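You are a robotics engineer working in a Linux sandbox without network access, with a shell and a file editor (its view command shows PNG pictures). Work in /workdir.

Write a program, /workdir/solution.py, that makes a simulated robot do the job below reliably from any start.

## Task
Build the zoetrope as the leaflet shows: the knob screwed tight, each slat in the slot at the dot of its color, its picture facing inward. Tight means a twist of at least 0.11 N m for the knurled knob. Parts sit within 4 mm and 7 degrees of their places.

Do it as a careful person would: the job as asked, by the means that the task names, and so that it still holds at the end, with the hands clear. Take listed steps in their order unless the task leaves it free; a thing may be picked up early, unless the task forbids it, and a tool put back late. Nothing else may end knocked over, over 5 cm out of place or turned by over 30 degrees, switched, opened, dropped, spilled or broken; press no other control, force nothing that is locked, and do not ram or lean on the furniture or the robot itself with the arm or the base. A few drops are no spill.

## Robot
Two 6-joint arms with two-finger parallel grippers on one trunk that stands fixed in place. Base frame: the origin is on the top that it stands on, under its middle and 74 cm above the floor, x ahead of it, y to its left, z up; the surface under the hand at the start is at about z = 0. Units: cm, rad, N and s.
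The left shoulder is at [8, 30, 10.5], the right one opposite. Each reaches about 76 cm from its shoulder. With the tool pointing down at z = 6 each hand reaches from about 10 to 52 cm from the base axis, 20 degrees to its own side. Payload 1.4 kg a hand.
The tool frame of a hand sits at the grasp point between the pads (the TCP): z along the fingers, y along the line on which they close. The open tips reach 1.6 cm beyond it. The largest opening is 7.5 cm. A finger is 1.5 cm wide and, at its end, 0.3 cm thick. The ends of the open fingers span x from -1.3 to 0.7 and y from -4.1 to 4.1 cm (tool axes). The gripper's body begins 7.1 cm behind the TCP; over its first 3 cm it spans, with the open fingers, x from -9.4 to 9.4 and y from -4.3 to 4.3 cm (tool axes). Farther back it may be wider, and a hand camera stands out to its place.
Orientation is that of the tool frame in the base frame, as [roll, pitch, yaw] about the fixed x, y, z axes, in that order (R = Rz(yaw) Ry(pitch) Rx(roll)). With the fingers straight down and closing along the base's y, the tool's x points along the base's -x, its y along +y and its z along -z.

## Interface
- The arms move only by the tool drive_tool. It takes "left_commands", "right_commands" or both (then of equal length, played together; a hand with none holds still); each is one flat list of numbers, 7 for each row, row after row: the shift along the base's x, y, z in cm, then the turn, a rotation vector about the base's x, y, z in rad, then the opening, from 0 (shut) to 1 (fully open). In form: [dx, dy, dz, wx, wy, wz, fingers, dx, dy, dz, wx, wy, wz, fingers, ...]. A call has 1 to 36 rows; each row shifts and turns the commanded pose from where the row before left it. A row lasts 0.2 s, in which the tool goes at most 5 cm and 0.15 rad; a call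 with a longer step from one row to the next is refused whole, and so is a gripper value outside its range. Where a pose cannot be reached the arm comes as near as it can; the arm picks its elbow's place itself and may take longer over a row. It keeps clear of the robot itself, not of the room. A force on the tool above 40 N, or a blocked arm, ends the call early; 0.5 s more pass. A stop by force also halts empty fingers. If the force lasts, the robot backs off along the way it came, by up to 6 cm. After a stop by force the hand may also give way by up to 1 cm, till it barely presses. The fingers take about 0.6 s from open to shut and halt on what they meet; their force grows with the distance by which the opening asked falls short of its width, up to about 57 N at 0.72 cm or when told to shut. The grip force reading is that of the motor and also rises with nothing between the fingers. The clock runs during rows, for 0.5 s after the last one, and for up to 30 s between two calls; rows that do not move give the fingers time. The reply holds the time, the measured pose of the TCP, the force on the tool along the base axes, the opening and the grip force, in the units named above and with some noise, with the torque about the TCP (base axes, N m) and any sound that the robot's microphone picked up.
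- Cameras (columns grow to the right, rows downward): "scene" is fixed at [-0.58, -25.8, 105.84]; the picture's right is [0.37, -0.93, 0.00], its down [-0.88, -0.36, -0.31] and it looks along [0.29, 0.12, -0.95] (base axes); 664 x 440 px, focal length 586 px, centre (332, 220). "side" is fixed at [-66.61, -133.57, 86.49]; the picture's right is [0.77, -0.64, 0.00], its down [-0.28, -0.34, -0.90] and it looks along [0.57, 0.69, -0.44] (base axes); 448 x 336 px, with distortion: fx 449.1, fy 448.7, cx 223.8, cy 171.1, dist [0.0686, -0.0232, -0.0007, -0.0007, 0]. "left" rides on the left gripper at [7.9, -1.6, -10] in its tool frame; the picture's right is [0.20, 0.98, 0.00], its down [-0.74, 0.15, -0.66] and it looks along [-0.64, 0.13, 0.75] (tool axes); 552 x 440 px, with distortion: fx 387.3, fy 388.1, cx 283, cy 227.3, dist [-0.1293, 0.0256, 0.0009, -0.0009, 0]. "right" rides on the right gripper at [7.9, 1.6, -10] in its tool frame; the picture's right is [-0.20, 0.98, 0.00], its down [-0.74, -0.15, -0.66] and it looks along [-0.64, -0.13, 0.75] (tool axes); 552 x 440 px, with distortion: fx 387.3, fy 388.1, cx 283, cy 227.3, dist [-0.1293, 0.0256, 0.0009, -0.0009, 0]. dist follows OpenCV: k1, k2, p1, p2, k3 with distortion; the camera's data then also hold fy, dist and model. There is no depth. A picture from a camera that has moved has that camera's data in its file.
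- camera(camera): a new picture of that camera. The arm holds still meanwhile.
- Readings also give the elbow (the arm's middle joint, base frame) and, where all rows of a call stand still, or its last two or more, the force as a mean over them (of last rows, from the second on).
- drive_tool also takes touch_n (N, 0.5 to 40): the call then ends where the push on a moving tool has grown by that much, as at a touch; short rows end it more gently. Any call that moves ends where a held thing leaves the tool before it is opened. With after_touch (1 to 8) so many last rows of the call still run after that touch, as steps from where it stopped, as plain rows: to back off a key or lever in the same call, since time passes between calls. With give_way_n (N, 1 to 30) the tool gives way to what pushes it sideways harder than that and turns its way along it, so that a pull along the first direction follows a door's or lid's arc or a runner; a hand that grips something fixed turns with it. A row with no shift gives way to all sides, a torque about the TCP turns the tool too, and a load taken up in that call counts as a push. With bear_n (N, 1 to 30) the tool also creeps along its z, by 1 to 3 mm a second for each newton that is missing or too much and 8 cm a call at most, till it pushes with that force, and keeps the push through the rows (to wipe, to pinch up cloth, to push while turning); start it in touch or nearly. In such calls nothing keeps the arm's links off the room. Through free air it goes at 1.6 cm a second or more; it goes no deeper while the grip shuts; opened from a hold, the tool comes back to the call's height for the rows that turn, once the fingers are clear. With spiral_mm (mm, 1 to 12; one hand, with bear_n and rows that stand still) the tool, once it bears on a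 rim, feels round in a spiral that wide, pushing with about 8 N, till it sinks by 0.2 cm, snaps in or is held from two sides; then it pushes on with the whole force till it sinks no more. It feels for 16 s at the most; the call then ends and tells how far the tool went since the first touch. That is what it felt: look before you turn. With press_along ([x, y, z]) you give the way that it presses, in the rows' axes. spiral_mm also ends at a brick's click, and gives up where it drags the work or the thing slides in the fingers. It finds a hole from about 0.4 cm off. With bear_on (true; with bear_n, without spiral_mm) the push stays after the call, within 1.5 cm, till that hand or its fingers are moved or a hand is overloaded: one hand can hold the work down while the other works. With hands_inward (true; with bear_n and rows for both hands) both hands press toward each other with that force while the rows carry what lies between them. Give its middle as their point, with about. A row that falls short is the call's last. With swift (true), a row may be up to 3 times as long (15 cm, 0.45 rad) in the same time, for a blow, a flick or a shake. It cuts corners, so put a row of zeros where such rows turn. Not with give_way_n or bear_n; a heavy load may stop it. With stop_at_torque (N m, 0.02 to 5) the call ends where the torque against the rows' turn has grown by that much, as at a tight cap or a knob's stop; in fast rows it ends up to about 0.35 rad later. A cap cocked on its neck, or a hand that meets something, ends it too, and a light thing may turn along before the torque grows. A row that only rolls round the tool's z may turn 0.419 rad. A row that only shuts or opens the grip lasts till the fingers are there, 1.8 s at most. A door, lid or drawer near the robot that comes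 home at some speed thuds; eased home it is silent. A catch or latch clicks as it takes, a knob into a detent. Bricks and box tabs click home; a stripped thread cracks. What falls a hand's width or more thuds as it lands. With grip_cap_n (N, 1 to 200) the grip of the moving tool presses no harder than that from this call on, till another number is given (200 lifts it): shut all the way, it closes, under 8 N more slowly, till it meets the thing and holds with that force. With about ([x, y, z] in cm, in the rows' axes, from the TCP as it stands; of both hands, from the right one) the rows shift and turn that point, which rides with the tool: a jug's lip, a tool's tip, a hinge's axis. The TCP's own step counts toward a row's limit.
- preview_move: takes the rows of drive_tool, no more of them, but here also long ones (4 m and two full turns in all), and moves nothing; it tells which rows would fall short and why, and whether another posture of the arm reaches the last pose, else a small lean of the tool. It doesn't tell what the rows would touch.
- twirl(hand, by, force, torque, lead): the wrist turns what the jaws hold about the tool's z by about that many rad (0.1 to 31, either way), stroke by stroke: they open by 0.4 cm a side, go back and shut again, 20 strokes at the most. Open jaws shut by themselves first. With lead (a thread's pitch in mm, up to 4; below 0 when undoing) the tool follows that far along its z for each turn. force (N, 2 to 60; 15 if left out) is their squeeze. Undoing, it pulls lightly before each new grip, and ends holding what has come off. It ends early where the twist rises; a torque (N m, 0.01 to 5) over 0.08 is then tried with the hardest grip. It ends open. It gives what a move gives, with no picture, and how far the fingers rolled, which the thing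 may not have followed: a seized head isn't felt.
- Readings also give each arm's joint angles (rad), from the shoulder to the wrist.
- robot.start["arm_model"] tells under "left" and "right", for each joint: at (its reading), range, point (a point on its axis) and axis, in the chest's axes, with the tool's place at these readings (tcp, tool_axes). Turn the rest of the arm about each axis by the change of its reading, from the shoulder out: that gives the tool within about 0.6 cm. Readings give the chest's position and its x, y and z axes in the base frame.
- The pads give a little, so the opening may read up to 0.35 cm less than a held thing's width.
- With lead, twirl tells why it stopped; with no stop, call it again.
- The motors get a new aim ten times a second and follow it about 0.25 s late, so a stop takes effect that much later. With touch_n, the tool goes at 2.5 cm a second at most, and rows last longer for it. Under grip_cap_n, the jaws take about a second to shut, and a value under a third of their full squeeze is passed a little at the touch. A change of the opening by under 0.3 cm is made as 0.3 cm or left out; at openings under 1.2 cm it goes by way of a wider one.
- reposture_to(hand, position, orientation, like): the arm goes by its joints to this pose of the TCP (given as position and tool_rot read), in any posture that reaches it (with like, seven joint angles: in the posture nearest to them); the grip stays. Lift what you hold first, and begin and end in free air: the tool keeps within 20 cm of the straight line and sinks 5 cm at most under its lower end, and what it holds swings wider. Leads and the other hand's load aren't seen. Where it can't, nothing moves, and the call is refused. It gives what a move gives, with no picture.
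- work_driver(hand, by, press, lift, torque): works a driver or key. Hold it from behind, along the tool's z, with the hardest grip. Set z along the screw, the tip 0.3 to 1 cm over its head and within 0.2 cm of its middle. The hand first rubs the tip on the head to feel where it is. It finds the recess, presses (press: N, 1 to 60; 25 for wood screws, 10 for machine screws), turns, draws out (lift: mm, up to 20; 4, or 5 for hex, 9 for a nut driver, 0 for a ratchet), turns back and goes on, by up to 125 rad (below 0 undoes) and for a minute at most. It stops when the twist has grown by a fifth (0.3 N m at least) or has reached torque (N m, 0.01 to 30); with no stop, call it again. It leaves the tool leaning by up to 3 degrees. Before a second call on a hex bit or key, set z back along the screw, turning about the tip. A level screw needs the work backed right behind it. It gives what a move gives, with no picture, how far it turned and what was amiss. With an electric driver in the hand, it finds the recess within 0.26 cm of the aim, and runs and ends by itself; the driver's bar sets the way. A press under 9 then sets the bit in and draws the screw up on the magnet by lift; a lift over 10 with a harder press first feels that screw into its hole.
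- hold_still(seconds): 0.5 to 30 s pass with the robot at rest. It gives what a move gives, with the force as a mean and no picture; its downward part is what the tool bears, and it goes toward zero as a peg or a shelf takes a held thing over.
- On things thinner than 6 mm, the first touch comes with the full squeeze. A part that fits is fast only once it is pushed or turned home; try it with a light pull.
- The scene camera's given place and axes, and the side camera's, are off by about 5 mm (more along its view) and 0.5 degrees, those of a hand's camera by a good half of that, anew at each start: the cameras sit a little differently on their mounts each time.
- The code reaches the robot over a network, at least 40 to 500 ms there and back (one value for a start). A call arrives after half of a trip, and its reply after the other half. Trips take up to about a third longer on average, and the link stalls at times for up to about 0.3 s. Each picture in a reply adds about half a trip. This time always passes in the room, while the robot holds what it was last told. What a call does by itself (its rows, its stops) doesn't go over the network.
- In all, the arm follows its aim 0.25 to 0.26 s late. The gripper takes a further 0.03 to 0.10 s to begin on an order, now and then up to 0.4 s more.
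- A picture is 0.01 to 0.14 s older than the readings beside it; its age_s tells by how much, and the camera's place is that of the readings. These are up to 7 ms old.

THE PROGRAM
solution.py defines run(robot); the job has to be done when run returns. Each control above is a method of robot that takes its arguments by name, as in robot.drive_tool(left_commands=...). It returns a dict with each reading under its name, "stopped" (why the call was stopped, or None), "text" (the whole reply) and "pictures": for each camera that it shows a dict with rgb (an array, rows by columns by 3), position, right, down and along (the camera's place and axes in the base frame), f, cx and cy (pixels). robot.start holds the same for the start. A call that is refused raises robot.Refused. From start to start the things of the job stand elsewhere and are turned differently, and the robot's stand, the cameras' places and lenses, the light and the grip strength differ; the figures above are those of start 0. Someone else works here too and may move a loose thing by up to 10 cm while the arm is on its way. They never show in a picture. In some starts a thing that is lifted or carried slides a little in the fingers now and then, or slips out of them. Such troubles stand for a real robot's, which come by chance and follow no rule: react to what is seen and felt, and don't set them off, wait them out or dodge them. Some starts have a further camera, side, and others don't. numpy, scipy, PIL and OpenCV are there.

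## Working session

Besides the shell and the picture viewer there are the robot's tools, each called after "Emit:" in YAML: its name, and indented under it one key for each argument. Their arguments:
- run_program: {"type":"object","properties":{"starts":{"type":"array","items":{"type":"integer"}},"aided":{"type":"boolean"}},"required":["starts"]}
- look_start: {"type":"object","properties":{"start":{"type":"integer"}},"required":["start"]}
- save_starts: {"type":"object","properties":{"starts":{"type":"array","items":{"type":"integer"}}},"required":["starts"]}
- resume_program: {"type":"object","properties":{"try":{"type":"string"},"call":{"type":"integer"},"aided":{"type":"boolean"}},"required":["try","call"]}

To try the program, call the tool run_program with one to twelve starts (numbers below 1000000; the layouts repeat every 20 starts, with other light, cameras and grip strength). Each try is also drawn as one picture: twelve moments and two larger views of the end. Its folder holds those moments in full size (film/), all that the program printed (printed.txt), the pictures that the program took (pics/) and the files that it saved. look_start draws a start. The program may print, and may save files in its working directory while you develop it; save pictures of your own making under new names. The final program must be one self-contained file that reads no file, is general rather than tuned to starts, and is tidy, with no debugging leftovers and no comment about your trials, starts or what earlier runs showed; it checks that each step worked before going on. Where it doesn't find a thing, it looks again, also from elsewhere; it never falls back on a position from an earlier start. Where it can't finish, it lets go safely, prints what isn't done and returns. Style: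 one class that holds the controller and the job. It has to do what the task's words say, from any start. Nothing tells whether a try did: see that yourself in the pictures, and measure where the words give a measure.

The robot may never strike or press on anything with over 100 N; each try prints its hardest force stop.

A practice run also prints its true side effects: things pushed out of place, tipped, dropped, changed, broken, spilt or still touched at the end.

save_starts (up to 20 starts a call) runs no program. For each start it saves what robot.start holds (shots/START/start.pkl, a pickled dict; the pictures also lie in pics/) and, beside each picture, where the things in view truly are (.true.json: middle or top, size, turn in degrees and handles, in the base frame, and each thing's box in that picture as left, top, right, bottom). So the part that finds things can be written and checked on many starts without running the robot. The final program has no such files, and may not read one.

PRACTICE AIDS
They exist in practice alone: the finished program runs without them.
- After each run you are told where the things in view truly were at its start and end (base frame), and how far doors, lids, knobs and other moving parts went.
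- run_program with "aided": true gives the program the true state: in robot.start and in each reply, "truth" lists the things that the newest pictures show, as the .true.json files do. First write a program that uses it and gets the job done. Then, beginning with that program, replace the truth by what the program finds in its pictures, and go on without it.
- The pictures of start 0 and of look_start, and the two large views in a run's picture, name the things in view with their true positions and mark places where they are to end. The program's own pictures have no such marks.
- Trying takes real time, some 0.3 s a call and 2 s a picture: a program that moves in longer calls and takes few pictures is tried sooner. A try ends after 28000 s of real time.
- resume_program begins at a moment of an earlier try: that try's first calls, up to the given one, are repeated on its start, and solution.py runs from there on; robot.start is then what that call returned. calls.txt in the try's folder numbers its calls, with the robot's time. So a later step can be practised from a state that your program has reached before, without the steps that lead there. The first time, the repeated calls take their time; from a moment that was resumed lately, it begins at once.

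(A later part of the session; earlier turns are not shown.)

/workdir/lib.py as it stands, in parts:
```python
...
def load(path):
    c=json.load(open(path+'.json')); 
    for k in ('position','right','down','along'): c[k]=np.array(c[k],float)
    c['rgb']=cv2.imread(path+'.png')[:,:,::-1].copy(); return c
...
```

```bash
cd /workdir && cat t_dims.py && cat t_fing2.py && cat t_disc.py && cat draw.py && cat data.py && cat lib.py
```

```text
import sys; sys.path.insert(0,'src')
import a_core as M
from a_core import *
from data import *
from draw import *
np.set_printoptions(precision=3,suppress=True,linewidth=200)
FINGER=np.array([[0.89,2.34,-5.52],[.78,.69,-1.3],[.71,.23,1.58],[.56,0,1.56],[-.6,0,1.54],[-4.25,0,-3.52]])
def fingers(op):
    up=np.array([[2,0,-6],[2,2.6,-7.5],[-4.5,0,-7.5],[-4.5,2.6,-7.5]])
    return model(solids=[hull(np.vstack([FINGER[k],*e])*[1,s,1]+[0,s*op/2,0]) for s in(1,-1) for k,e in((slice(1,6),[]),([0,1,5],[up,[[.9,0,-1.3]]]))])
OFF={'right':np.array([.19,-.01,.14]),'left':np.array([-.02,0,-.02])}
def getview(rec):
    f,c,st,t=rec; v=make_view(load(f)); T=tool(st,c); v.eye=v.eye-T[1]@OFF[c]; v.pivot=T[0]; v.solids=moved(fingers(st[c+'_opening']),T).solids; return v
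BR=hue_step(BRASS)
def foot(d):
    return model([circle(d['ch']*Z,d['cr'],30),circle(d['cb']*Z,d['cr'],30,facing=1)],[post(d['cr'],2,d['ch']),post(.42,3,8),post(.32,8,9.2)],
      profiles=[([(6,0),(6,d['h']),(d['cr'],d['cb'])],GREY),([(d['sr'],3.8),(d['sr'],d['sh'])],NONE),([(d['tr'],8.2),(d['tr'],d['tc']),(d['tt'],9.2)],NONE)])
def bearing(d):
    return model([circle(d['h']*Z,d['hole'],16)],profiles=[([(d['r']-d['c'],0),(d['r'],d['c']),(d['r'],d['h']-d['c']),(d['r']-d['c'],d['h'])],BR)])
def knob(d):
    a=np.radians([0,25,45,65,80]); return model([circle(d['h']*Z,d['r']-.02,30,facing=1)],profiles=[([(d['r'],0)]+[(d['r']*np.cos(t)**d['p'],d['h']+(d['top']-d['h'])*np.sin(t)) for t in a],BR)])
def socket(d):
    w,l,h=d['w'],d['l'],d['h']; E=[]
    for s in(1,-1):
        E+=[line(np.array([s*w,-l,h]),np.array([s*w,l,h]),s*X+Z,GREY,-s*X),line(np.array([-w,s*l,h]),np.array([w,s*l,h]),s*Y+Z,GREY,-s*Y,3),
            line(np.array([s*w,-l,0]),np.array([s*w,l,0]),s*X-Z,GREY,s*X),line(np.array([-w,s*l,0]),np.array([w,s*l,0]),s*Y-Z,GREY,s*Y,3)]
        for u in(1,-1): E.append(line(np.array([s*w,u*l,0]),np.array([s*w,u*l,h]),s*X+u*Y,GREY,count=2))
    return model(E,[block(w,l,0,h)])
CELLS=[(0,0),(0,1),(0,2),(1,0),(1,1),(1,2),(2,1),(2,2),(3,0),(3,2)]
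def tray(d):
    one=joined(socket(d),model(solids=[block(.3,1.9,1.3,10)]))
    return joined(*[moved(one,upright([6.6*(i-1.5),7*(j-1),0])) for i,j in CELLS])
def bundle(build,d,items,fixed=(),its=3,prior=None):
    keys=[k for k in d if k not in fixed]
    for it in range(its):
        part=build(d); parts=[build({**d,k:d[k]+1e-6}) for k in keys]; n=len(keys); H=np.eye(n)*4; g=np.zeros(n); out=[]
        for item in items:
            v,p0,sp,piv=item[:4]; r=fit(v,part,p0,sp,(14,10,6,5,3,2,2) if piv is not None else (2,2),pivot=piv,start=None if piv is not None else fit(brass_only(v),part,p0,sp,(20,14,10,6,5)).pose); out.append(r)
            if r.share<.4: continue
            e,s,nr=edges_in_sight(v,part,r.pose); off,st=edge_offsets(v,s,nr,e[:,3],2.5); w=np.minimum(st/25,1)/(1+(off/.8)**2)**2
            A=[]
            for p in parts:
                e2,s2,_=edges_in_sight(v,p,r.pose)
                if len(e2)!=len(e): break
                A.append(((s2-s)*nr).sum(1)/1e-6)
            else:
                A=np.array(A).T; c=NONE if piv is None else place(invert(r.pose),piv)
                B=np.stack([((project(v,place(r.pose,c+(e[:,0]@rot(x[5]*Z).T+x[:3]-c)@rot([x[3],x[4],0]).T))-s)*nr).sum(1)/1e-5 for x in np.eye(6)*1e-5],1)
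                Hb=B.T@(B*w[:,None])+np.diag(1/np.array(sp)**2); C=A.T@(B*w[:,None])
                H+=A.T@(A*w[:,None])-C@np.linalg.solve(Hb,C.T); g+=A.T@(w*off)-C@np.linalg.solve(Hb,B.T@(w*off))
        for k,x in zip(keys,np.linalg.solve(H,g)): d[k]+=x
        print({k:round(float(x),3) for k,x in d.items()},np.sqrt(np.diag(np.linalg.inv(H))),np.mean([r.share for r in out]).round(2))
    return out
if __name__=='__main__':
  R4={int(os.path.basename(r[0])[:3]):r for r in records('runs/004_start0') if r[1]!='scene'}; K=sorted(R4); print(K)
  def T(r,n): t=r[3][n]; return at_height(t['centre'],t['foot_top_z'][0])
  def start(v,part,p,colour):
    return p
  ims=[]
  it=[(getview(R4[k]),upright(T(R4[k],'zoetrope foot')),[2,2,1,.08,.08,.01],getview(R4[k]).pivot) for k in K[:4]]
  d=dict(h=1.05,cr=1.35,ch=3.5,cb=2.6,sr=.4,sh=7.85,tr=.3,tc=9.08,tt=.2); rs=bundle(foot,d,it,its=4)
  for i,r in zip(it,rs): print(r.pose[0]-i[1][0],rotvec(r.pose[1])/DEG,r.share,r.doubt); ims.append(overlay(M,i[0],foot(d),r.pose,2,(600,600)))
  for name,build,d,ks in(('brass bearing',bearing,dict(r=1.25,h=1.4,c=.06,hole=.53),K[4:12]),('knurled knob',knob,dict(r=1.3,h=1.5,top=2.1,p=1.),K[38:47])):
    it=[]
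    for k in ks:
        v=getview(R4[k]); p=T(R4[k],name); pr=model(probes=[samples(np.array([0,0,1.2])+.7*spokes(8),np.array([0,0,.8])+2.1*spokes(8),contrast([150,120,30],[130,130,130]))])
        it.append((v,search(v,pr,upright(p),2,.1)[1],[1,1,1,.06,.06,.01],None))
    rs=bundle(build,d,it,fixed=('r','top','p'),its=4)
    for i,r,k in zip(it,rs,ks): print(r.pose[0]-T(R4[k],name),place(invert(tool(R4[k][2],'right')),r.pose[0]),rotvec(r.pose[1])/DEG,round(r.share,2),r.doubt)
    for j in(2,4,6): ims.append(overlay(M,brass_only(it[j][0]),build(d),rs[j].pose,5,(600,600))); ims.append(overlay(M,it[j][0],build(d),rs[j].pose,5,(600,600)))
  R6=[r for r in records('runs/006_start0') if r[1]=='left'][:4]
  it=[(getview(r),upright([29.7,14.5,.4]),[2,2,1,.08,.08,.1],getview(r).pivot) for r in R6]
  d=dict(w=.58,l=1.67,h=1.27); rs=bundle(tray,d,it,its=1)
  for i,r in []: print(r.pose[0]-i[1][0],rotvec(r.pose[1])/DEG,r.share,r.count,r.doubt)
  ims.append(overlay(M,it[1][0],tray(d),rs[1].pose,2)[280:,:600]); ims.append(overlay(M,it[1][0],tray(d),rs[1].pose,2)[280:,500:1100])
  sheet('v/a.png',[cv2.resize(i,None,fx=.7,fy=.7,interpolation=cv2.INTER_AREA) for i in ims[:-2]],4)
from vis import *
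from data import *
from scipy.optimize import least_squares
np.set_printoptions(precision=3,suppress=True,linewidth=200)
def toolview(pic,st,h):
    v=make_view(pic); p,R=tool(st,h); v.p=(v.p-p)@R; v.R=R.T@v.R; return v
S=[]
for s in range(20):
    st=pickle.load(open(f'shots/{s}/start.pkl','rb'))
    for h in('left','right'): S.append(((s,h),toolview(st['pictures'][h],st,h),st[h+'_opening']))
for d,s in [('runs/004_start0',0),('runs/006_start0',0)]+[(f'runs/007_start{s}',s) for s in range(1,7)]:
    seen={}
    for f,c,st,_ in records(d):
        if c in('left','right') and st and (st[c+'_gripper_force']<5):
            k=(c,round(st[c+'_opening'])); seen[k]=seen.get(k,0)+1
            if seen[k]<=2: S.append(((s,c),toolview(load(f),st,c),st[c+'_opening']))
print(len(S))
V=np.array([[1.5,1.9,-5.4],[.8,.72,-.95],[.7,.25,1.6],[.7,0,1.6],[-.25,0,1.6],[-4,0,-3.5]])
SEG=[(0,1,np.linspace(.3,.9,10)),(1,2,np.linspace(.1,.9,10)),(2,3,np.array([.4,.6])),(3,4,np.linspace(.25,.75,4)),(4,5,np.linspace(.08,.7,12))]
def pts(V,op,eye):
    E=[]
    for s in(1,-1):
        W=V*[1,s,1]+[0,s*op/2,0]; mid=np.array([0,s*(op/2+.3),-2.])
        for i,j,u in SEG:
            if i>=3 and s*eye[1]>op/2-.5: continue
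            P=W[i]+u[:,None]*(W[j]-W[i]); T=np.broadcast_to((W[j]-W[i])/np.linalg.norm(W[j]-W[i]),P.shape)
            O=np.broadcast_to([0,s,0] if i<2 else [0,0,1] if i==2 else [0,-s,0],P.shape)
            E.append((P,T,O,np.full(P.shape,3**-.5),np.ones(len(P))))
    return [np.concatenate(x) for x in zip(*E)]
def placer(v): return lambda x,P:(P-v.p)@rot(x[3:]).T+v.p+x[:3]
sig=np.array([.3,.3,.3,.006,.006,.006])
X={}
def coarse(v,op):
    P,T,O,_,_=pts(V,op,v.p); g=np.arange(-.8,.81,.08); d=np.stack(np.meshgrid(g,g,g[::2]),-1).reshape(-1,3)@v.R.T
    uv=project(v,P); t=project(v,P+.02*T)-uv; o=project(v,P+.02*O)-uv; n=np.c_[t[:,1],-t[:,0]]; n/=np.linalg.norm(n,axis=1,keepdims=True); n*=np.sign((n*o).sum(1))[:,None]
    grey=cv2.GaussianBlur(np.log(v.rgb.mean(2)+10),(0,0),1.2); uv=project(v,P+d[:,None])
    sc=np.clip(sample(grey,uv+2.5*n)-sample(grey,uv-2.5*n),-.1,.5).mean(1); return np.r_[d[sc.argmax()],0,0,0]
F=[]
for k,v,op in S:
    r=fit_edges(v,placer(v),lambda x:pts(V,op,v.p),np.zeros(6),sig,(4,3,2),start=coarse(v,op)); F.append(r)
    if r.share>.6: X.setdefault(k,r.x)
keys=list(X); print(len(keys))
for it in range(3):
    obs=[]
    for k,v,op in S:
        if k not in X: continue
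        P,T,O,pol,_=pts(V,op,v.p); pl=placer(v); x=X[k]
        uv=project(v,pl(x,P)); t=project(v,pl(x,P+.02*T))-uv; o=project(v,pl(x,P+.02*O))-uv; n=np.c_[t[:,1],-t[:,0]]; n/=np.linalg.norm(n,axis=1,keepdims=True); n*=np.sign((n*o).sum(1))[:,None]
        off,st=edge_search(v,uv,n,pol,3); m=st>20; obs.append((k,v,op,m,(uv+n*off[:,None])[m],n[m]))
    V0=V.copy(); free=np.ones((6,3),bool); free[3:,1]=False
    def res(z):
        W=V0.copy(); W[free]+=z[:15]; xs=z[15:].reshape(-1,6)
        out=[((project(v,placer(v)(xs[keys.index(k)],pts(W,op,v.p)[0][m]))-g)*n).sum(1)/.4 for k,v,op,m,g,n in obs]
        out=np.concatenate(out); out=np.sign(out)*np.sqrt(2*np.log1p(out**2/2))*.5
        return np.r_[out,(xs/sig).ravel(),z[:15]/.3]
    from scipy.sparse import lil_matrix
    z0=np.r_[np.zeros(15),np.concatenate([X[k] for k in keys])]; N=len(res(z0)); sp=lil_matrix((N,len(z0)),dtype=int); i=0
    for k,v,op,m,g,n in obs: j=15+6*keys.index(k); sp[i:i+len(g),:15]=1; sp[i:i+len(g),j:j+6]=1; i+=len(g)
    for j in range(6*len(keys)): sp[i+j,15+j]=1
    for j in range(15): sp[N-15+j,j]=1
    z=least_squares(res,z0,jac_sparsity=sp,x_scale=np.r_[np.full(15,.1),np.tile(sig,len(keys))],max_nfev=20).x
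    V[free]+=z[:15]; X=dict(zip(keys,z[15:].reshape(-1,6))); print(V.round(3).tolist(),np.median(np.abs(res(z)[:i]))*.8)
A=np.array(list(X.values())); print(A.mean(0),A.std(0))
for k,v,op in S[38:]:
    r=fit_edges(v,placer(v),lambda x:pts(V,op,v.p),np.zeros(6),sig,(4,3,2),start=coarse(v,op)); print(k,op,placer(v)(r.x,np.zeros(3)),round(r.share,2),round(r.rms,2),np.sqrt(np.diag(r.cov))[:3])
from vis import *
from lib import load
from pic import pics
import pickle,glob,sys
np.set_printoptions(precision=3,suppress=True,linewidth=200)
ORDER=['red','orange','yellow','green','teal','blue','purple','pink','brown','white']
COL=np.array([[170,35,35],[215,105,35],[205,175,45],[60,135,55],[45,160,150],[35,70,170],[100,45,135],[210,115,145],[100,65,45],[200,195,190.]])
DIM=dict(rd=4.9,rho=.8,r0=6.85,L=1.66,W=.48,h=1.3,l=1.34,w=.24,hub=2.45,rh=1.7,R=8.,zs=.15)
def edges(dim,eye,kinds):
    E=[]; boxes=[]; Z=np.array([0,0,1.]); dark=np.ones(3)/3**.5
    def add(P,T,O,pol,k): 
        if k in kinds: E.append((P,np.broadcast_to(T,P.shape),np.broadcast_to(O,P.shape),np.broadcast_to(pol,P.shape),np.full(len(P),1.)))
    for k in range(10):
        a=-k*np.pi/5; e=np.array([np.cos(a),np.sin(a),0]); t=np.cross(Z,e); c=dim['r0']*e
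        P,O=ring(dim['rd']*e,dim['rho'],20); pol=55-COL[k]; add(P,np.cross(Z,O),O,pol/np.linalg.norm(pol),'dot')
        boxes.append((c+Z*dim['h']/2,np.c_[e,t,Z],np.array([dim['W']-.03,dim['L']-.03,dim['h']/2-.03])))
        for sg in(1,-1):
            u=np.linspace(-.8,.8,7)[:,None]; add(c+sg*dim['W']*e+u*dim['L']*t+Z*dim['h'],t,sg*e,0.,'sock')
            u=np.linspace(-.5,.5,3)[:,None]; add(c+sg*dim['L']*t+u*dim['W']*e+Z*dim['h'],e,sg*t,0.,'sock')
            if (eye-c)@e*sg<.5:
                u=np.linspace(-.6,.6,5)[:,None]; add(c+sg*dim['w']*e+u*dim['l']*t+Z*(dim['h']-dim['zs']),t,sg*e,dark,'slot')
            if (eye-c)@t*sg<0: add(c+sg*dim['l']*t+np.array([[-.05],[.05]])*e+Z*(dim['h']-dim['zs']),e,sg*t,dark,'slot')
    P,O=ring([0,0,dim['hub']],dim['rh'],30); add(P,np.cross(Z,O),O,0.,'hub')
    P,O=ring([0,0,0],dim['R'],90); m=((eye-P)*O).sum(1)<0; add(P[m],np.cross(Z,O[m]),O[m],dark,'rim')
    return [np.concatenate(x) for x in zip(*E)],boxes
def load_all():
    out=[]
    for run,off,calls in((3,0,(3,5,49,51,53,56)),(4,0,(55,58,61,63,86,88,117,119)),(5,116,(4,6,9,11,13,15,17,20)),(6,136,(13,15,17,33))):
        log=pickle.load(open(glob.glob(f'runs/{run:03d}*')[0]+'/log.pkl','rb')); P=pics(run)
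        for c in calls:
            t=[x for x in log[c-1][1]['truth'] if x['name']=='slotted disc'][0]
            out.append((run,c,make_view(load(P[c+off])),np.array(t['centre'])+[0,0,-.95],rot([0,0,np.radians(t['yaw']+90)])))
    return out
if __name__=='__main__':
  V=load_all(); S=[]
  for run,c,v,p0,R0 in V:
    place=lambda x,P:P@(rot(x[3:6])@R0).T+p0+x[:3]
    def ed(x,kinds):
        eye=(v.p-p0-x[:3])@(rot(x[3:6])@R0); (P,T,O,pol,w),boxes=edges(DIM,eye,kinds)
        m=~blocked(eye,P+[0,0,.17],boxes,[(1.65,0,2.3)]); return P[m],T[m],O[m],pol[m],w[m]
    sig=[2,2,2,.2,.2,.2]
    r=fit_edges(v,place,lambda x:ed(x,['dot']),np.zeros(6),sig,(20,14,8,4,2))
    r2=fit_edges(v,place,lambda x:ed(x,['dot','sock','rim','hub']),np.zeros(6),sig,(3,2,2),start=r.x)
    print(run,c,r.x[:3],np.degrees(r.x[3:]).round(1),r.count,round(r.rms,2),'|',r2.x[:3],np.degrees(r2.x[3:]).round(1),r2.count,round(r2.share,2),round(r2.rms,2))
    if r.count>60: S.append((v,p0,R0,r2.x))
  from scipy.optimize import least_squares
  keys=[k for k in DIM if k not in('R',)]; kinds=['dot','sock','rim','hub','slot']
  for it in range(4):
    obs=[]
    for v,p0,R0,x in S:
        R=rot(x[3:])@R0; p=p0+x[:3]; eye=(v.p-p)@R; (P,T,O,pol,w),boxes=edges(DIM,eye,kinds)
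        uv=project(v,P@R.T+p); t=project(v,(P+.02*T)@R.T+p)-uv; o=project(v,(P+.02*O)@R.T+p)-uv
        n=np.c_[t[:,1],-t[:,0]]; n/=np.linalg.norm(n,axis=1,keepdims=True); n*=np.sign((n*o).sum(1))[:,None]
        off,st=edge_search(v,uv,n,pol,2.5); m=~blocked(eye,P+[0,0,.17],boxes,[(1.65,0,2.3)])&inside(v,uv,3)&(st>10)
        dP=np.stack([(edges({**DIM,k:DIM[k]+1e-4},eye,kinds)[0][0]-P)[m]/1e-4 if len(edges({**DIM,k:DIM[k]+1e-4},eye,kinds)[0][0])==len(P) else 0*P[m] for k in keys],-1)
        obs.append((P[m],dP,(uv+n*off[:,None])[m],n[m]))
    def res(z):
        d=z[:len(keys)]; out=[]
        for i,((v,p0,R0,_),(P,dP,g,n)) in enumerate(zip(S,obs)):
            x=z[len(keys)+6*i:][:6]; out.append(((project(v,(P+dP@d)@(rot(x[3:])@R0).T+p0+x[:3])-g)*n).sum(1))
        return np.concatenate(out)
    z=least_squares(res,np.r_[np.zeros(len(keys)),np.concatenate([s[3] for s in S])],loss='cauchy',f_scale=.5,max_nfev=15).x
    for k,d in zip(keys,z): DIM[k]+=d
    S=[(v,p0,R0,z[len(keys)+6*i:][:6]) for i,(v,p0,R0,_) in enumerate(S)]
    print({k:round(float(x),3) for k,x in DIM.items()},np.median(np.abs(res(z))))
import cv2,numpy as np
def overlay(M,view,part,pose,scale=2,crop=None,rot=True,text=''):
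    im=cv2.resize((np.clip(view.rgb/255,0,1)**.75*255).astype(np.uint8)[:,:,::-1],None,fx=scale,fy=scale,interpolation=cv2.INTER_CUBIC)
    pairs=list(zip(part,pose)) if isinstance(part,list) else [(part,pose)]
    allsp=[]
    for part,pose in pairs:
        e,sp,n=M.edges_in_sight(view,part,pose)
        if not len(e): continue
        off,st=M.edge_offsets(view,sp,n,e[:,3],2); allsp.append(sp)
        for s,o,t in zip(sp,off,st):
            cv2.circle(im,tuple(np.round(((s+.5)*scale-.5)*8).astype(int)),8,(0,255,0) if t>0 and abs(o)<1.2 else (0,0,255),-1,cv2.LINE_AA,3)
    if crop and allsp:
        sp=np.vstack(allsp); c=(sp.min(0)+sp.max(0))/2*scale; w,h=crop
        x0=int(np.clip(c[0]-w/2,0,im.shape[1]-w)); y0=int(np.clip(c[1]-h/2,0,im.shape[0]-h)); im=im[y0:y0+h,x0:x0+w]
    if rot: im=im[::-1,::-1]
    im=im.copy(); cv2.putText(im,text,(4,16),0,.5,(0,255,255),1); return im
def sheet(out,ims,cols):
    H=max(i.shape[0] for i in ims);W=max(i.shape[1] for i in ims)
    ims=[cv2.copyMakeBorder(i,0,H-i.shape[0],0,W-i.shape[1],0) for i in ims]
    while len(ims)%cols: ims.append(np.zeros_like(ims[0]))
    cv2.imwrite(out,np.vstack([np.hstack(ims[i:i+cols]) for i in range(0,len(ims),cols)]))
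import glob,os,pickle,numpy as np
from scipy.spatial.transform import Rotation as Rot
from lib import load
def pics(d):
    calls=[int(l.split()[0]) for l in open(d+'/calls.txt') if 'camera' in l]
    fs=sorted((f[:-4] for f in glob.glob(d+'/pics/*.png') if not os.path.basename(f).startswith('000_')),key=lambda f:int(os.path.basename(f).split('_')[0]))
    return fs
def records(d):
    """(path, camera, readings, truth) of each picture of a run made with base.py"""
    log=pickle.load(open(d+'/log.pkl','rb')); n=sum(t=='cam' for t,_,_ in log); fs=pics(d)[-n:]; st=None; out=[]
    for tag,r,p in log:
        if tag=='cam': out.append((fs[len(out)],list(p)[0],st,{x['name']:x for x in r.get('truth',[])}))
        else: st=r
    return out
def tool(st,h): return np.array(st[h+'_position'],float),Rot.from_euler('xyz',st[h+'_tool_rot']).as_matrix()
import numpy as np, cv2, json, pickle
from scipy.spatial.transform import Rotation as Rot
def load(path):
    c=json.load(open(path+'.json')); 
    for k in ('position','right','down','along'): c[k]=np.array(c[k],float)
    c['rgb']=cv2.imread(path+'.png')[:,:,::-1].copy(); return c
def KD(c):
    K=np.array([[c['f'],0,c['cx']],[0,c.get('fy',c['f']),c['cy']],[0,0,1.]]); D=np.array(c.get('dist',[0]*5),float); return K,D
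def axes(c):
    M=np.array([c['right'],c['down'],c['along']]).T
    u,_,v=np.linalg.svd(M); return u@v
def ray(c,px):
    K,D=KD(c); p=cv2.undistortPoints(np.array(px,float).reshape(-1,1,2),K,D).reshape(-1,2)
    d=np.c_[p,np.ones(len(p))]@axes(c).T; return d/np.linalg.norm(d,axis=1,keepdims=True)
def onz(c,px,z):
    d=ray(c,px); return c['position']+d*((z-c['position'][2])/d[:,2:3])
def proj(c,P):
    K,D=KD(c); Q=(np.array(P,float).reshape(-1,3)-c['position'])@axes(c)
    return cv2.projectPoints(Q,np.zeros(3),np.zeros(3),K,D)[0].reshape(-1,2)
def tri(cs,pxs):
    A=np.zeros((3,3));b=np.zeros(3)
    for c,p in zip(cs,pxs):
        d=ray(c,p)[0];M=np.eye(3)-np.outer(d,d);A+=M;b+=M@c['position']
    return np.linalg.solve(A,b)
```

```bash
cd /workdir && cat base.py && cat solution.py && cat kin.py
```

```text
import cv2, pickle, time
np.set_printoptions(precision=2,suppress=True,linewidth=200)
class B:
    def __init__(s,robot):
        s.r=robot; s.st=robot.start; s.log=[]; s.H=('left','right')
        s.open={h:min(1,s.st[h+'_opening']/7.5) for h in s.H}
        s.cmd={h:s.pose(h) for h in s.H}
        s.K={h:Kin(MODEL0,h) for h in s.H}
        s.truth={}; s.tr(robot.start); s.quiet=False
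    def tr(s,r):
        t=r.get('truth')
        if t:
            if isinstance(t,dict): t=t.get('things',t)
            for x in t: s.truth[x['name']]=x
    def T(s,n): return np.array(s.truth[n]['centre'])
    def pose(s,h): return np.array(s.st[h+'_position'],float),Rot.from_euler('xyz',s.st[h+'_tool_rot']).as_matrix()
    def rec(s,tag,r):
        s.tr(r)
        if 't' in r: s.st=r
        s.log.append((tag,{k:v for k,v in r.items() if k!='pictures'},{c:{k:v for k,v in p.items() if k!='rgb'} for c,p in r.get('pictures',{}).items()}))
    def extra(s,r): return [l for l in r['text'].split('\n') if not l.startswith(('t:','left_','right_','chest','left joints allow','right joints allow','truth'))]
    def rel(s,h,d,w=(0,0,0),o=None,v=3.,wv=.12,hold=0,n=None,**kw):
        if o is not None: s.open[h]=o
        d=np.array(d,float);w=np.array(w,float)
        n=n or int(max(1,np.ceil(np.linalg.norm(d)/v),np.ceil(np.linalg.norm(w)/wv)))
        rows=[*(d/n),*(w/n),s.open[h]]*n+[0,0,0,0,0,0,s.open[h]]*hold
        r=s.r.drive_tool(**{h+'_commands':[float(x) for x in rows]},**kw); s.rec('go',r)
        p,R=s.cmd[h]; s.cmd[h]=(p+d,rv(w)@R); pm,Rm=s.pose(h)
        if not s.quiet: print(len(s.log),h[0],'t',r['t'],'p',pm,'e',pm-s.cmd[h][0],np.degrees(lg(Rm@s.cmd[h][1].T)).round(1),'F',r[h+'_wrist_force'],r[h+'_torque'],'o',r[h+'_opening'],r[h+'_gripper_force'],s.extra(r))
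        if r['stopped'] or 'out of reach' in r['text']: s.cmd[h]=(pm,Rm)
        return r
    def go(s,h,p,R=None,fix=0,**kw):
        p0,R0=s.cmd[h]; p=np.array(p,float); R=R0 if R is None else R
        if s.K and s.K[h].ik(p,R)[1]<0.01: print('UNREACHABLE',h,p,s.K[h].ik(p,R))
        r=s.rel(h,p-p0,lg(R@R0.T),**kw)
        for i in range(fix):
            pm,Rm=s.pose(h); r=s.rel(h,p-pm,lg(R@Rm.T))
        return r
    def cam(s,c):
        r=s.r.camera(camera=c); s.rec('cam',r); print(len(s.log),'pic',c); return r['pictures'][c]
    def call(s,n,**kw):
        r=getattr(s.r,n)(**kw); s.rec(n,r); h=kw.get('hand','right'); s.cmd[h]=s.pose(h); print(len(s.log),n,r['t'],s.pose(h)[0],r[h+'_wrist_force'],r[h+'_torque'],r[h+'_opening'],s.extra(r),r['stopped']); return r
    def show(s,*ns):
        for n in ns: t=s.truth[n]; print('   ',n,t['centre'],t['yaw'],t['tilt'],t['foot_top_z'])
    def save(s): pickle.dump(s.log,open('log.pkl','wb'))
    def ease(s,h,p,R):
        """tip the tool outward from the arm's base till the pose can be reached"""
        k=s.K[h]; a=np.arctan2(p[1]-k.pt[0][1],p[0]-k.pt[0][0]); ax=np.array([np.sin(a),-np.cos(a),0])
        for t in np.arange(0,50,1.5):
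            R2=rv(ax*D(t))@R
            if k.ik(p,R2)[1]>.035: return R2
        print('NO EASE',p); return R
    def path(s,h,wps,o=None,v=2.5,**kw):
        if o is not None: s.open[h]=o
        p,R=s.cmd[h]; pa,Ra=p,R; rows=[]
        for pb,Rb in wps:
            pb=np.array(pb,float); w=lg(Rb@Ra.T); n=int(max(1,np.ceil(np.linalg.norm(pb-pa)/v),np.ceil(np.linalg.norm(w)/.1)))
            for i in range(1,n+1):
                pi=pa+(pb-pa)*i/n; Ri=s.ease(h,pi,rv(w*i/n)@Ra); dw=lg(Ri@R.T); m=int(np.ceil(np.linalg.norm(dw)/.14+1e-9))
                rows+=[[*((pi-p)/m),*(dw/m),s.open[h]]]*m; p,R=pi,Ri
            pa,Ra=pb,Rb
        for i in range(0,len(rows),36):
            r=s.r.drive_tool(**{h+'_commands':[float(x) for row in rows[i:i+36] for x in row]},**kw); s.rec('path',r)
        s.cmd[h]=(p,R); pm,Rm=s.pose(h)
        print(len(s.log),h[0],'path t',r['t'],'p',pm,'e',pm-p,'o',r[h+'_opening'],s.extra(r))
        if r['stopped'] or 'out of reach' in r['text']: s.cmd[h]=(pm,Rm)
        return r
import numpy as np
from scipy.spatial.transform import Rotation as Rot
DOWN=np.diag([-1.,1.,-1.]); D=np.radians
def rv(v): return Rot.from_rotvec(v).as_matrix()
def rz(a): return rv([0,0,a])
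def ry(a): return rv([0,a,0])
def rx(a): return rv([a,0,0])
def lg(R): return Rot.from_matrix(R).as_rotvec()
def att(head,lean): return rz(D(head))@ry(-D(lean))@DOWN
class Kin:
    def __init__(s,start,h):
        m=start['arm_model'][h]; k=[i for i,a in enumerate(m['axis']) if np.linalg.norm(a)>.5]; s.k=k
        c=np.array(start['chest position'])
        s.q0=np.array(m['at'])[k]; s.lim=np.array(m['range'])[k]; s.pt=np.array(m['point'])[k]+c
        s.ax=np.array(m['axis'])[k]; s.ax/=np.linalg.norm(s.ax,axis=1,keepdims=True)
        s.p0=np.array(m['tcp'])+c; s.R0=Rot.from_matrix(np.array(m['tool_axes']).T).as_matrix()
    def fk(s,q):
        R=np.eye(3);t=np.zeros(3);A=[];P=[]
        Rs=Rot.from_rotvec(s.ax*(q-s.q0)[:,None]).as_matrix()
        for a,p,Ri in zip(s.ax,s.pt,Rs):
            A.append(R@a);P.append(R@p+t); t=t+R@(p-Ri@p); R=R@Ri
        p=R@s.p0+t; A=np.array(A);P=np.array(P)
        return p,R@s.R0,np.vstack([np.cross(A,p-P).T,A.T]),P
    def ik(s,p,R,q=None):
        if q is None:
            q=s.q0.copy(); q[0]=s.q0[0]+s.ax[0][2]*np.arctan2(p[1]-s.pt[0][1],p[0]-s.pt[0][0])
        W=np.array([1,1,1,20,20,20.])
        for i in range(60):
            pp,RR,J,_=s.fk(q); e=np.r_[p-pp,lg(R@RR.T)]*W
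            if np.linalg.norm(e)<.005: break
            J=J*W[:,None]; d=np.linalg.solve(J.T@J+.5*np.eye(6),J.T@e); q=q+d*min(1,.4/np.abs(d).max()); q[2]=max(q[2],.14)
        if np.linalg.norm(e)>.05: return q,-1.
        return q,min((q-s.lim[:,0]).min(),(s.lim[:,1]-q).min())
MODEL0={'arm_model': {'left': {'at': [0.00297, 0.43581, 0.0, 1.25123, 1.45368, 1.56608, 0.00628], 'range': [[-2.58309, 3.01942], [-1.53589, 2.05949], [0.0, 0.0], [0.03491, 3.05433], [-1.53589, 1.53589], [0.03491, 3.10669], [-2.05949, 2.05949]], 'point': [[6.0, 30.0, -4.09], [8.0, 29.99, 0.0], [8.0, 29.99, 0.0], [19.14, 29.96, 23.94], [44.17, 29.88, 27.05], [48.13, 29.87, 19.66], [44.18, 29.87, 16.12]], 'axis': [[0.0, 0.0, -1.0], [0.003, 1.0, 0.0], [0.0, 0.0, 0.0], [0.003, 1.0, 0.0], [0.003, 1.0, 0.0], [1.0, -0.003, 0.0008], [-0.0008, 0.0047, 1.0]], 'slides': [False, False, False, False, False, False, False], 'tcp': [39.79, 29.79, 3.02], 'tool_axes': [[-1.0, -0.0033, -0.0008], [-0.0033, 1.0, -0.0047], [0.0008, -0.0047, -1.0]]}, 'right': {'at': [0.00419, 0.43546, 0.0, 1.26885, 1.44147, 1.56783, 0.00681], 'range': [[-2.58309, 3.01942], [-1.53589, 2.05949], [0.0, 0.0], [0.03491, 3.05433], [-1.53589, 1.53589], [0.03491, 3.10669], [-2.05949, 2.05949]], 'point': [[6.0, -30.0, -4.09], [8.0, -29.99, 0.0], [8.0, -29.99, 0.0], [19.14, -29.94, 23.94], [44.22, -29.84, 26.63], [48.14, -29.82, 19.21], [44.17, -29.83, 15.7]], 'axis': [[0.0, 0.0, 1.0], [-0.0042, 1.0, 0.0], [0.0, 0.0, 0.0], [-0.0042, 1.0, 0.0], [-0.0042, 1.0, 0.0], [-1.0, -0.0042, 0.0043], [-0.0043, 0.0029, -1.0]], 'slides': [False, False, False, False, False, False, False], 'tcp': [39.71, -29.78, 2.61], 'tool_axes': [[-1.0, 0.0026, 0.0043], [0.0026, 1.0, 0.0029], [-0.0043, 0.0029, -1.0]]}}, 'chest position': [-0.01, 0.0, 10.5]}
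import cv2, pickle, time
np.set_printoptions(precision=2,suppress=True,linewidth=200)
class B:
    def __init__(s,robot):
        s.r=robot; s.st=robot.start; s.log=[]; s.H=('left','right')
        s.open={h:min(1,s.st[h+'_opening']/7.5) for h in s.H}
        s.cmd={h:s.pose(h) for h in s.H}
        s.K={h:Kin(MODEL0,h) for h in s.H}
        s.truth={}; s.tr(robot.start); s.quiet=False
    def tr(s,r):
        t=r.get('truth')
        if t:
            if isinstance(t,dict): t=t.get('things',t)
            for x in t: s.truth[x['name']]=x
    def T(s,n): return np.array(s.truth[n]['centre'])
    def pose(s,h): return np.array(s.st[h+'_position'],float),Rot.from_euler('xyz',s.st[h+'_tool_rot']).as_matrix()
    def rec(s,tag,r):
        s.tr(r)
        if 't' in r: s.st=r
        s.log.append((tag,{k:v for k,v in r.items() if k!='pictures'},{c:{k:v for k,v in p.items() if k!='rgb'} for c,p in r.get('pictures',{}).items()}))
    def extra(s,r): return [l for l in r['text'].split('\n') if not l.startswith(('t:','left_','right_','chest','left joints allow','right joints allow','truth'))]
    def rel(s,h,d,w=(0,0,0),o=None,v=3.,wv=.12,hold=0,n=None,**kw):
        if o is not None: s.open[h]=o
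        d=np.array(d,float);w=np.array(w,float)
        n=n or int(max(1,np.ceil(np.linalg.norm(d)/v),np.ceil(np.linalg.norm(w)/wv)))
        rows=[*(d/n),*(w/n),s.open[h]]*n+[0,0,0,0,0,0,s.open[h]]*hold
        r=s.r.drive_tool(**{h+'_commands':[float(x) for x in rows]},**kw); s.rec('go',r)
        p,R=s.cmd[h]; s.cmd[h]=(p+d,rv(w)@R); pm,Rm=s.pose(h)
        if not s.quiet: print(len(s.log),h[0],'t',r['t'],'p',pm,'e',pm-s.cmd[h][0],np.degrees(lg(Rm@s.cmd[h][1].T)).round(1),'F',r[h+'_wrist_force'],r[h+'_torque'],'o',r[h+'_opening'],r[h+'_gripper_force'],s.extra(r))
        if r['stopped'] or 'out of reach' in r['text']: s.cmd[h]=(pm,Rm)
        return r
    def go(s,h,p,R=None,fix=0,**kw):
        p0,R0=s.cmd[h]; p=np.array(p,float); R=R0 if R is None else R
        if s.K and s.K[h].ik(p,R)[1]<0.01: print('UNREACHABLE',h,p,s.K[h].ik(p,R))
        r=s.rel(h,p-p0,lg(R@R0.T),**kw)
        for i in range(fix):
            pm,Rm=s.pose(h); r=s.rel(h,p-pm,lg(R@Rm.T))
        return r
    def cam(s,c):
        r=s.r.camera(camera=c); s.rec('cam',r); print(len(s.log),'pic',c); return r['pictures'][c]
    def call(s,n,**kw):
        r=getattr(s.r,n)(**kw); s.rec(n,r); h=kw.get('hand','right'); s.cmd[h]=s.pose(h); print(len(s.log),n,r['t'],s.pose(h)[0],r[h+'_wrist_force'],r[h+'_torque'],r[h+'_opening'],s.extra(r),r['stopped']); return r
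    def show(s,*ns):
        for n in ns: t=s.truth[n]; print('   ',n,t['centre'],t['yaw'],t['tilt'],t['foot_top_z'])
    def save(s): pickle.dump(s.log,open('log.pkl','wb'))
    def ease(s,h,p,R):
        """tip the tool outward from the arm's base till the pose can be reached"""
        k=s.K[h]; a=np.arctan2(p[1]-k.pt[0][1],p[0]-k.pt[0][0]); ax=np.array([np.sin(a),-np.cos(a),0])
        for t in np.arange(0,50,1.5):
            R2=rv(ax*D(t))@R
            if k.ik(p,R2)[1]>.035: return R2
        print('NO EASE',p); return R
    def path(s,h,wps,o=None,v=2.5,**kw):
        if o is not None: s.open[h]=o
        p,R=s.cmd[h]; pa,Ra=p,R; rows=[]
        for pb,Rb in wps:
            pb=np.array(pb,float); w=lg(Rb@Ra.T); n=int(max(1,np.ceil(np.linalg.norm(pb-pa)/v),np.ceil(np.linalg.norm(w)/.1)))
            for i in range(1,n+1):
                pi=pa+(pb-pa)*i/n; Ri=s.ease(h,pi,rv(w*i/n)@Ra); dw=lg(Ri@R.T); m=int(np.ceil(np.linalg.norm(dw)/.14+1e-9))
                rows+=[[*((pi-p)/m),*(dw/m),s.open[h]]]*m; p,R=pi,Ri
            pa,Ra=pb,Rb
        for i in range(0,len(rows),36):
            r=s.r.drive_tool(**{h+'_commands':[float(x) for row in rows[i:i+36] for x in row]},**kw); s.rec('path',r)
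        s.cmd[h]=(p,R); pm,Rm=s.pose(h)
        print(len(s.log),h[0],'path t',r['t'],'p',pm,'e',pm-p,'o',r[h+'_opening'],s.extra(r))
        if r['stopped'] or 'out of reach' in r['text']: s.cmd[h]=(pm,Rm)
        return r
ORDER=['white','red','orange','brown','pink','yellow','purple','blue','teal','green']
def run(robot):
    b=B(robot); R='right'; L='left'; F='zoetrope foot'; Dn='slotted disc'; LEAN=18; b.quiet=True
    import builtins,io,contextlib
    b.K={h:Kin(robot.start,h) for h in b.H}
    for h in b.H:
        p,Rm=b.pose(h); b.path(h,[([p[0],p[1],17],Rm),([p[0]-8,p[1]*1.5,19],att(0,10))])
    b.cam('scene')
    P0={n:b.T(n) for n in b.truth}
    def rep(tag,h,n,r=None):
        p,Rm=b.pose(h); t=b.truth[n]
        print('  ##',n,tag,'t',b.st['t'],'rel',(b.T(n)-p)@Rm,'tilt',t['tilt'],'yaw',t['yaw'],'c',t['centre'],'o',b.st[h+'_opening'],b.st[h+'_gripper_force'],(r or {}).get('stopped'),b.extra(r) if r else '')
    def moved():
        for n in P0:
            if np.linalg.norm(b.T(n)-P0[n])>.6: print('  MOVED',n,P0[n],b.T(n),b.truth[n]['yaw'],b.truth[n]['tilt'],'t',b.st['t']); P0[n]=b.T(n)
    for n,z in (('brass bearing',2.3),(Dn,3.0),('knurled knob',2.3)):
        p=b.T(n); b.path(R,[([p[0],p[1],12],att(0,0))],o=.7); b.cam(R); moved(); p=b.T(n)
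        b.go(R,[p[0],p[1],z+3]); moved(); p=b.T(n); b.go(R,[p[0],p[1],z],fix=1); moved()
        r=b.rel(R,[0,0,0],o=0,hold=3); rep('shut',R,n,r)
        r=b.rel(R,[0,0,3],v=1); rep('lift',R,n,r)
        r=b.go(R,[p[0],p[1],14]); rep('up',R,n,r)
        r=b.go(R,[26,-22,14],att(20,0)); b.cam(R); rep('carried',R,n,r)
        r=b.go(R,[p[0],p[1],14],att(0,0)); rep('back',R,n,r)
        r=b.go(R,[p[0],p[1],z+.2],v=1.5,touch_n=8); rep('down',R,n,r)
        b.rel(R,[0,0,0],o=.7,hold=3); b.rel(R,[0,0,9]); P0[n]=b.T(n)
    b.path(R,[([30,-45,19],att(0,10))]); b.cam('scene')
    for c in ORDER:
        n=c+' slat'; moved(); t=b.T(n); A=att(-90,LEAN); p=b.pose(L)[0]
        b.path(L,[([p[0],p[1],16],b.cmd[L][1]),([t[0],t[1],16],A),([t[0],t[1],13],A)],o=.35); moved(); t=b.T(n)
        b.path(L,[([t[0],t[1]+.4,9.4],A)])
        r=b.rel(L,[0,0,0],o=0,hold=3); rep('shut',L,n,r); g=b.cmd[L]
        r=b.path(L,[([t[0],t[1]+.4,11.6],A)],v=.7); rep('lift',L,n,r)
        r=b.path(L,[([t[0],t[1]+.4,21],A)]); rep('up',L,n,r)
        r=b.path(L,[([27,-3,21],att(-50,LEAN))]); b.cam(L); rep('carried',L,n,r)
        r=b.path(L,[([t[0],t[1]+.4,21],A),([t[0],t[1]+.4,11.6],A)]); rep('back',L,n,r)
        r=b.go(L,*g,v=.5,touch_n=10); rep('down',L,n,r)
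        b.rel(L,[0,0,0],o=.35,hold=3); b.path(L,[([t[0],t[1]+.4,14],A)]); b.cam('scene'); P0[n]=b.T(n)
    b.save()
import numpy as np
from scipy.spatial.transform import Rotation as Rot
DOWN=np.diag([-1.,1.,-1.]); D=np.radians
def rv(v): return Rot.from_rotvec(v).as_matrix()
def rz(a): return rv([0,0,a])
def ry(a): return rv([0,a,0])
def rx(a): return rv([a,0,0])
def lg(R): return Rot.from_matrix(R).as_rotvec()
def att(head,lean): return rz(D(head))@ry(-D(lean))@DOWN
class Kin:
    def __init__(s,start,h):
        m=start['arm_model'][h]; k=[i for i,a in enumerate(m['axis']) if np.linalg.norm(a)>.5]; s.k=k
        c=np.array(start['chest position'])
        s.q0=np.array(m['at'])[k]; s.lim=np.array(m['range'])[k]; s.pt=np.array(m['point'])[k]+c
        s.ax=np.array(m['axis'])[k]; s.ax/=np.linalg.norm(s.ax,axis=1,keepdims=True)
        s.p0=np.array(m['tcp'])+c; s.R0=Rot.from_matrix(np.array(m['tool_axes']).T).as_matrix()
    def fk(s,q):
        R=np.eye(3);t=np.zeros(3);A=[];P=[]
        Rs=Rot.from_rotvec(s.ax*(q-s.q0)[:,None]).as_matrix()
        for a,p,Ri in zip(s.ax,s.pt,Rs):
            A.append(R@a);P.append(R@p+t); t=t+R@(p-Ri@p); R=R@Ri
        p=R@s.p0+t; A=np.array(A);P=np.array(P)
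        return p,R@s.R0,np.vstack([np.cross(A,p-P).T,A.T]),P
    def ik(s,p,R,q=None):
        if q is None:
            q=s.q0.copy(); q[0]=s.q0[0]+s.ax[0][2]*np.arctan2(p[1]-s.pt[0][1],p[0]-s.pt[0][0])
        W=np.array([1,1,1,20,20,20.])
        for i in range(60):
            pp,RR,J,_=s.fk(q); e=np.r_[p-pp,lg(R@RR.T)]*W
            if np.linalg.norm(e)<.005: break
            J=J*W[:,None]; d=np.linalg.solve(J.T@J+.5*np.eye(6),J.T@e); q=q+d*min(1,.4/np.abs(d).max()); q[2]=max(q[2],.14)
        if np.linalg.norm(e)>.05: return q,-1.
        return q,min((q-s.lim[:,0]).min(),(s.lim[:,1]-q).min())
```

View /workdir/start0/pics/000_scene.png

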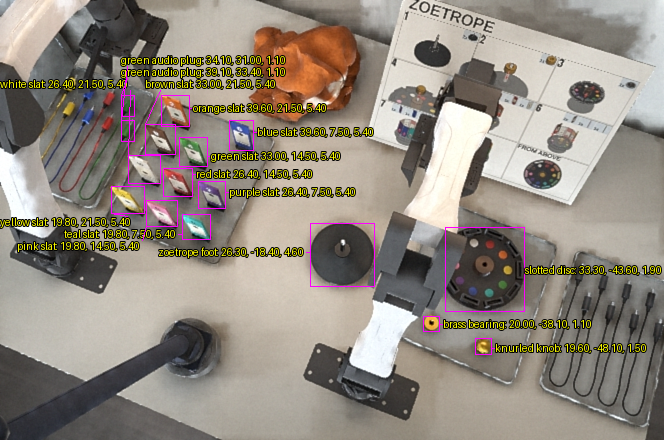

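```bash
cd /workdir && ls runs runs/007_start1 runs/007_start1/pics | head -80; cat mont.py; python3 -c "
import json
t=json.load(open('shots/0/pics/000_scene.true.json'))
print(type(t))
for x in (t if isinstance(t,list) else t['things']): print(x)
"
```

```text
runs:
002_start0
003_start0
004_start0
005_start0
006_start0
007_start1
007_start2
007_start3
007_start4
007_start5
007_start6

runs/007_start1:
calls.txt
film
film.png
log.pkl
pics
printed.txt
solution.py

runs/007_start1/pics:
000_left.json
000_left.png
000_right.json
000_right.png
000_scene.json
000_scene.png
000_side.json
000_side.png
004_scene.json
004_scene.png
006_right.json
006_right.png
016_right.json
016_right.png
024_right.json
024_right.png
034_right.json
034_right.png
042_right.json
042_right.png
052_right.json
052_right.png
060_scene.json
060_scene.png
069_left.json
069_left.png
075_scene.json
075_scene.png
083_left.json
083_left.png
089_scene.json
089_scene.png
097_left.json
097_left.png
103_scene.json
103_scene.png
111_left.json
111_left.png
117_scene.json
117_scene.png
125_left.json
125_left.png
131_scene.json
131_scene.png
139_left.json
139_left.png
144_scene.json
144_scene.png
152_left.json
152_left.png
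157_scene.json
157_scene.png
164_left.json
164_left.png
170_scene.json
170_scene.png
177_left.json
import sys,cv2,numpy as np
def mont(out,paths,cols=2,scale=1.,rot=False):
    ims=[]
    for p in paths:
        im=cv2.imread(p) if isinstance(p,str) else p
        if rot: im=im[::-1,::-1].copy()
        im=cv2.resize(im,None,fx=scale,fy=scale,interpolation=cv2.INTER_CUBIC if scale>1 else cv2.INTER_AREA)
        if isinstance(p,str): cv2.putText(im,p.split('/')[-1][:-4],(4,16),0,.5,(0,255,255),1)
        ims.append(im)
    H=max(i.shape[0] for i in ims);W=max(i.shape[1] for i in ims)
    ims=[cv2.copyMakeBorder(i,0,H-i.shape[0],0,W-i.shape[1],0) for i in ims]
    while len(ims)%cols: ims.append(np.zeros_like(ims[0]))
    cv2.imwrite(out,np.vstack([np.hstack(ims[i:i+cols]) for i in range(0,len(ims),cols)]))
if __name__=='__main__':
    mont(sys.argv[1],sys.argv[5:],int(sys.argv[2]),float(sys.argv[3]),sys.argv[4]=='r')
<class 'dict'>
{'name': 'zoetrope foot', 'centre': [26.3, -18.4, 4.6], 'size': [12.0, 12.0, 9.2], 'yaw': -7.0, 'tilt': 0, 'foot_top_z': [0.0, 9.2], 'box': [310, 223, 374, 286]}
{'name': 'brass bearing', 'centre': [20.0, -38.1, 1.1], 'size': [2.6, 2.5, 1.4], 'yaw': 88.0, 'tilt': 0, 'foot_top_z': [0.4, 1.8], 'box': [423, 316, 439, 331]}
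{'name': 'slotted disc', 'centre': [33.3, -43.6, 1.9], 'size': [16.0, 16.0, 3.0], 'yaw': -92.0, 'tilt': 0, 'foot_top_z': [0.4, 3.4], 'box': [445, 227, 524, 311]}
{'name': 'red slat', 'centre': [26.4, 14.5, 5.4], 'size': [3.8, 0.4, 10.0], 'yaw': -90.0, 'tilt': 3, 'foot_top_z': [0.4, 10.4], 'box': [163, 168, 192, 196]}
{'name': 'orange slat', 'centre': [39.6, 21.5, 5.4], 'size': [3.8, 0.4, 10.0], 'yaw': -90.0, 'tilt': 3, 'foot_top_z': [0.4, 10.4], 'box': [161, 95, 189, 126]}
{'name': 'yellow slat', 'centre': [19.8, 21.5, 5.4], 'size': [3.8, 0.4, 10.0], 'yaw': -90.0, 'tilt': 3, 'foot_top_z': [0.4, 10.4], 'box': [111, 186, 144, 213]}
{'name': 'green slat', 'centre': [33.0, 14.5, 5.4], 'size': [3.8, 0.4, 10.0], 'yaw': -90.0, 'tilt': 3, 'foot_top_z': [0.4, 10.4], 'box': [179, 137, 207, 166]}
{'name': 'teal slat', 'centre': [19.8, 7.5, 5.4], 'size': [3.8, 0.4, 10.0], 'yaw': -90.0, 'tilt': 3, 'foot_top_z': [0.4, 10.4], 'box': [182, 214, 210, 239]}
{'name': 'blue slat', 'centre': [39.6, 7.5, 5.4], 'size': [3.8, 0.4, 10.0], 'yaw': -90.0, 'tilt': 3, 'foot_top_z': [0.4, 10.4], 'box': [229, 120, 253, 150]}
{'name': 'purple slat', 'centre': [26.4, 7.5, 5.4], 'size': [3.8, 0.4, 10.0], 'yaw': -90.0, 'tilt': 3, 'foot_top_z': [0.4, 10.4], 'box': [198, 181, 225, 208]}
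{'name': 'pink slat', 'centre': [19.8, 14.5, 5.4], 'size': [3.8, 0.4, 10.0], 'yaw': -90.0, 'tilt': 3, 'foot_top_z': [0.4, 10.4], 'box': [146, 200, 177, 226]}
{'name': 'brown slat', 'centre': [33.0, 21.5, 5.4], 'size': [3.8, 0.4, 10.0], 'yaw': -90.0, 'tilt': 3, 'foot_top_z': [0.4, 10.4], 'box': [145, 124, 175, 154]}
{'name': 'white slat', 'centre': [26.4, 21.5, 5.4], 'size': [3.8, 0.4, 10.0], 'yaw': -90.0, 'tilt': 3, 'foot_top_z': [0.4, 10.4], 'box': [128, 155, 160, 183]}
{'name': 'knurled knob', 'centre': [19.6, -48.1, 1.5], 'size': [2.6, 2.6, 2.1], 'yaw': 88.0, 'tilt': 0, 'foot_top_z': [0.4, 2.5], 'box': [475, 338, 491, 354]}
{'name': 'green audio plug', 'centre': [39.1, 33.4, 1.1], 'size': [1.3, 1.3, 5.0], 'yaw': 90.0, 'tilt': 90, 'foot_top_z': [0.4, 1.8], 'box': [121, 95, 134, 116]}
{'name': 'green audio plug', 'centre': [34.1, 31.0, 1.1], 'size': [1.3, 1.3, 5.0], 'yaw': 90.0, 'tilt': 90, 'foot_top_z': [0.4, 1.7], 'box': [121, 120, 134, 141]}
```

```bash
cd /workdir && python3 mont.py v/a.png 3 0.9 n runs/007_start{1,2,3,4,5,6}/pics/004_scene.png && python3 mont.py v/b.png 3 1 r runs/007_start1/pics/{006_right,016_right,024_right,034_right,069_left,111_left}.png && ls runs/006_start0/pics
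```

```text
[ WARN:0@0.016] global loadsave.cpp:275 findDecoder imread_('runs/007_start2/pics/004_scene.png'): can't open/read file: check file path/integrity
Traceback (most recent call last):
  File "/workdir/mont.py", line 15, in <module>
    mont(sys.argv[1],sys.argv[5:],int(sys.argv[2]),float(sys.argv[3]),sys.argv[4]=='r')
    ~~~~^^^^^^^^^^^^^^^^^^^^^^^^^^^^^^^^^^^^^^^^^^^^^^^^^^^^^^^^^^^^^^^^^^^^^^^^^^^^^^^
  File "/workdir/mont.py", line 7, in mont
    im=cv2.resize(im,None,fx=scale,fy=scale,interpolation=cv2.INTER_CUBIC if scale>1 else cv2.INTER_AREA)
cv2.error: OpenCV(4.12.0) /io/opencv/modules/imgproc/src/resize.cpp:4208: error: (-215:Assertion failed) !ssize.empty() in function 'resize'
```

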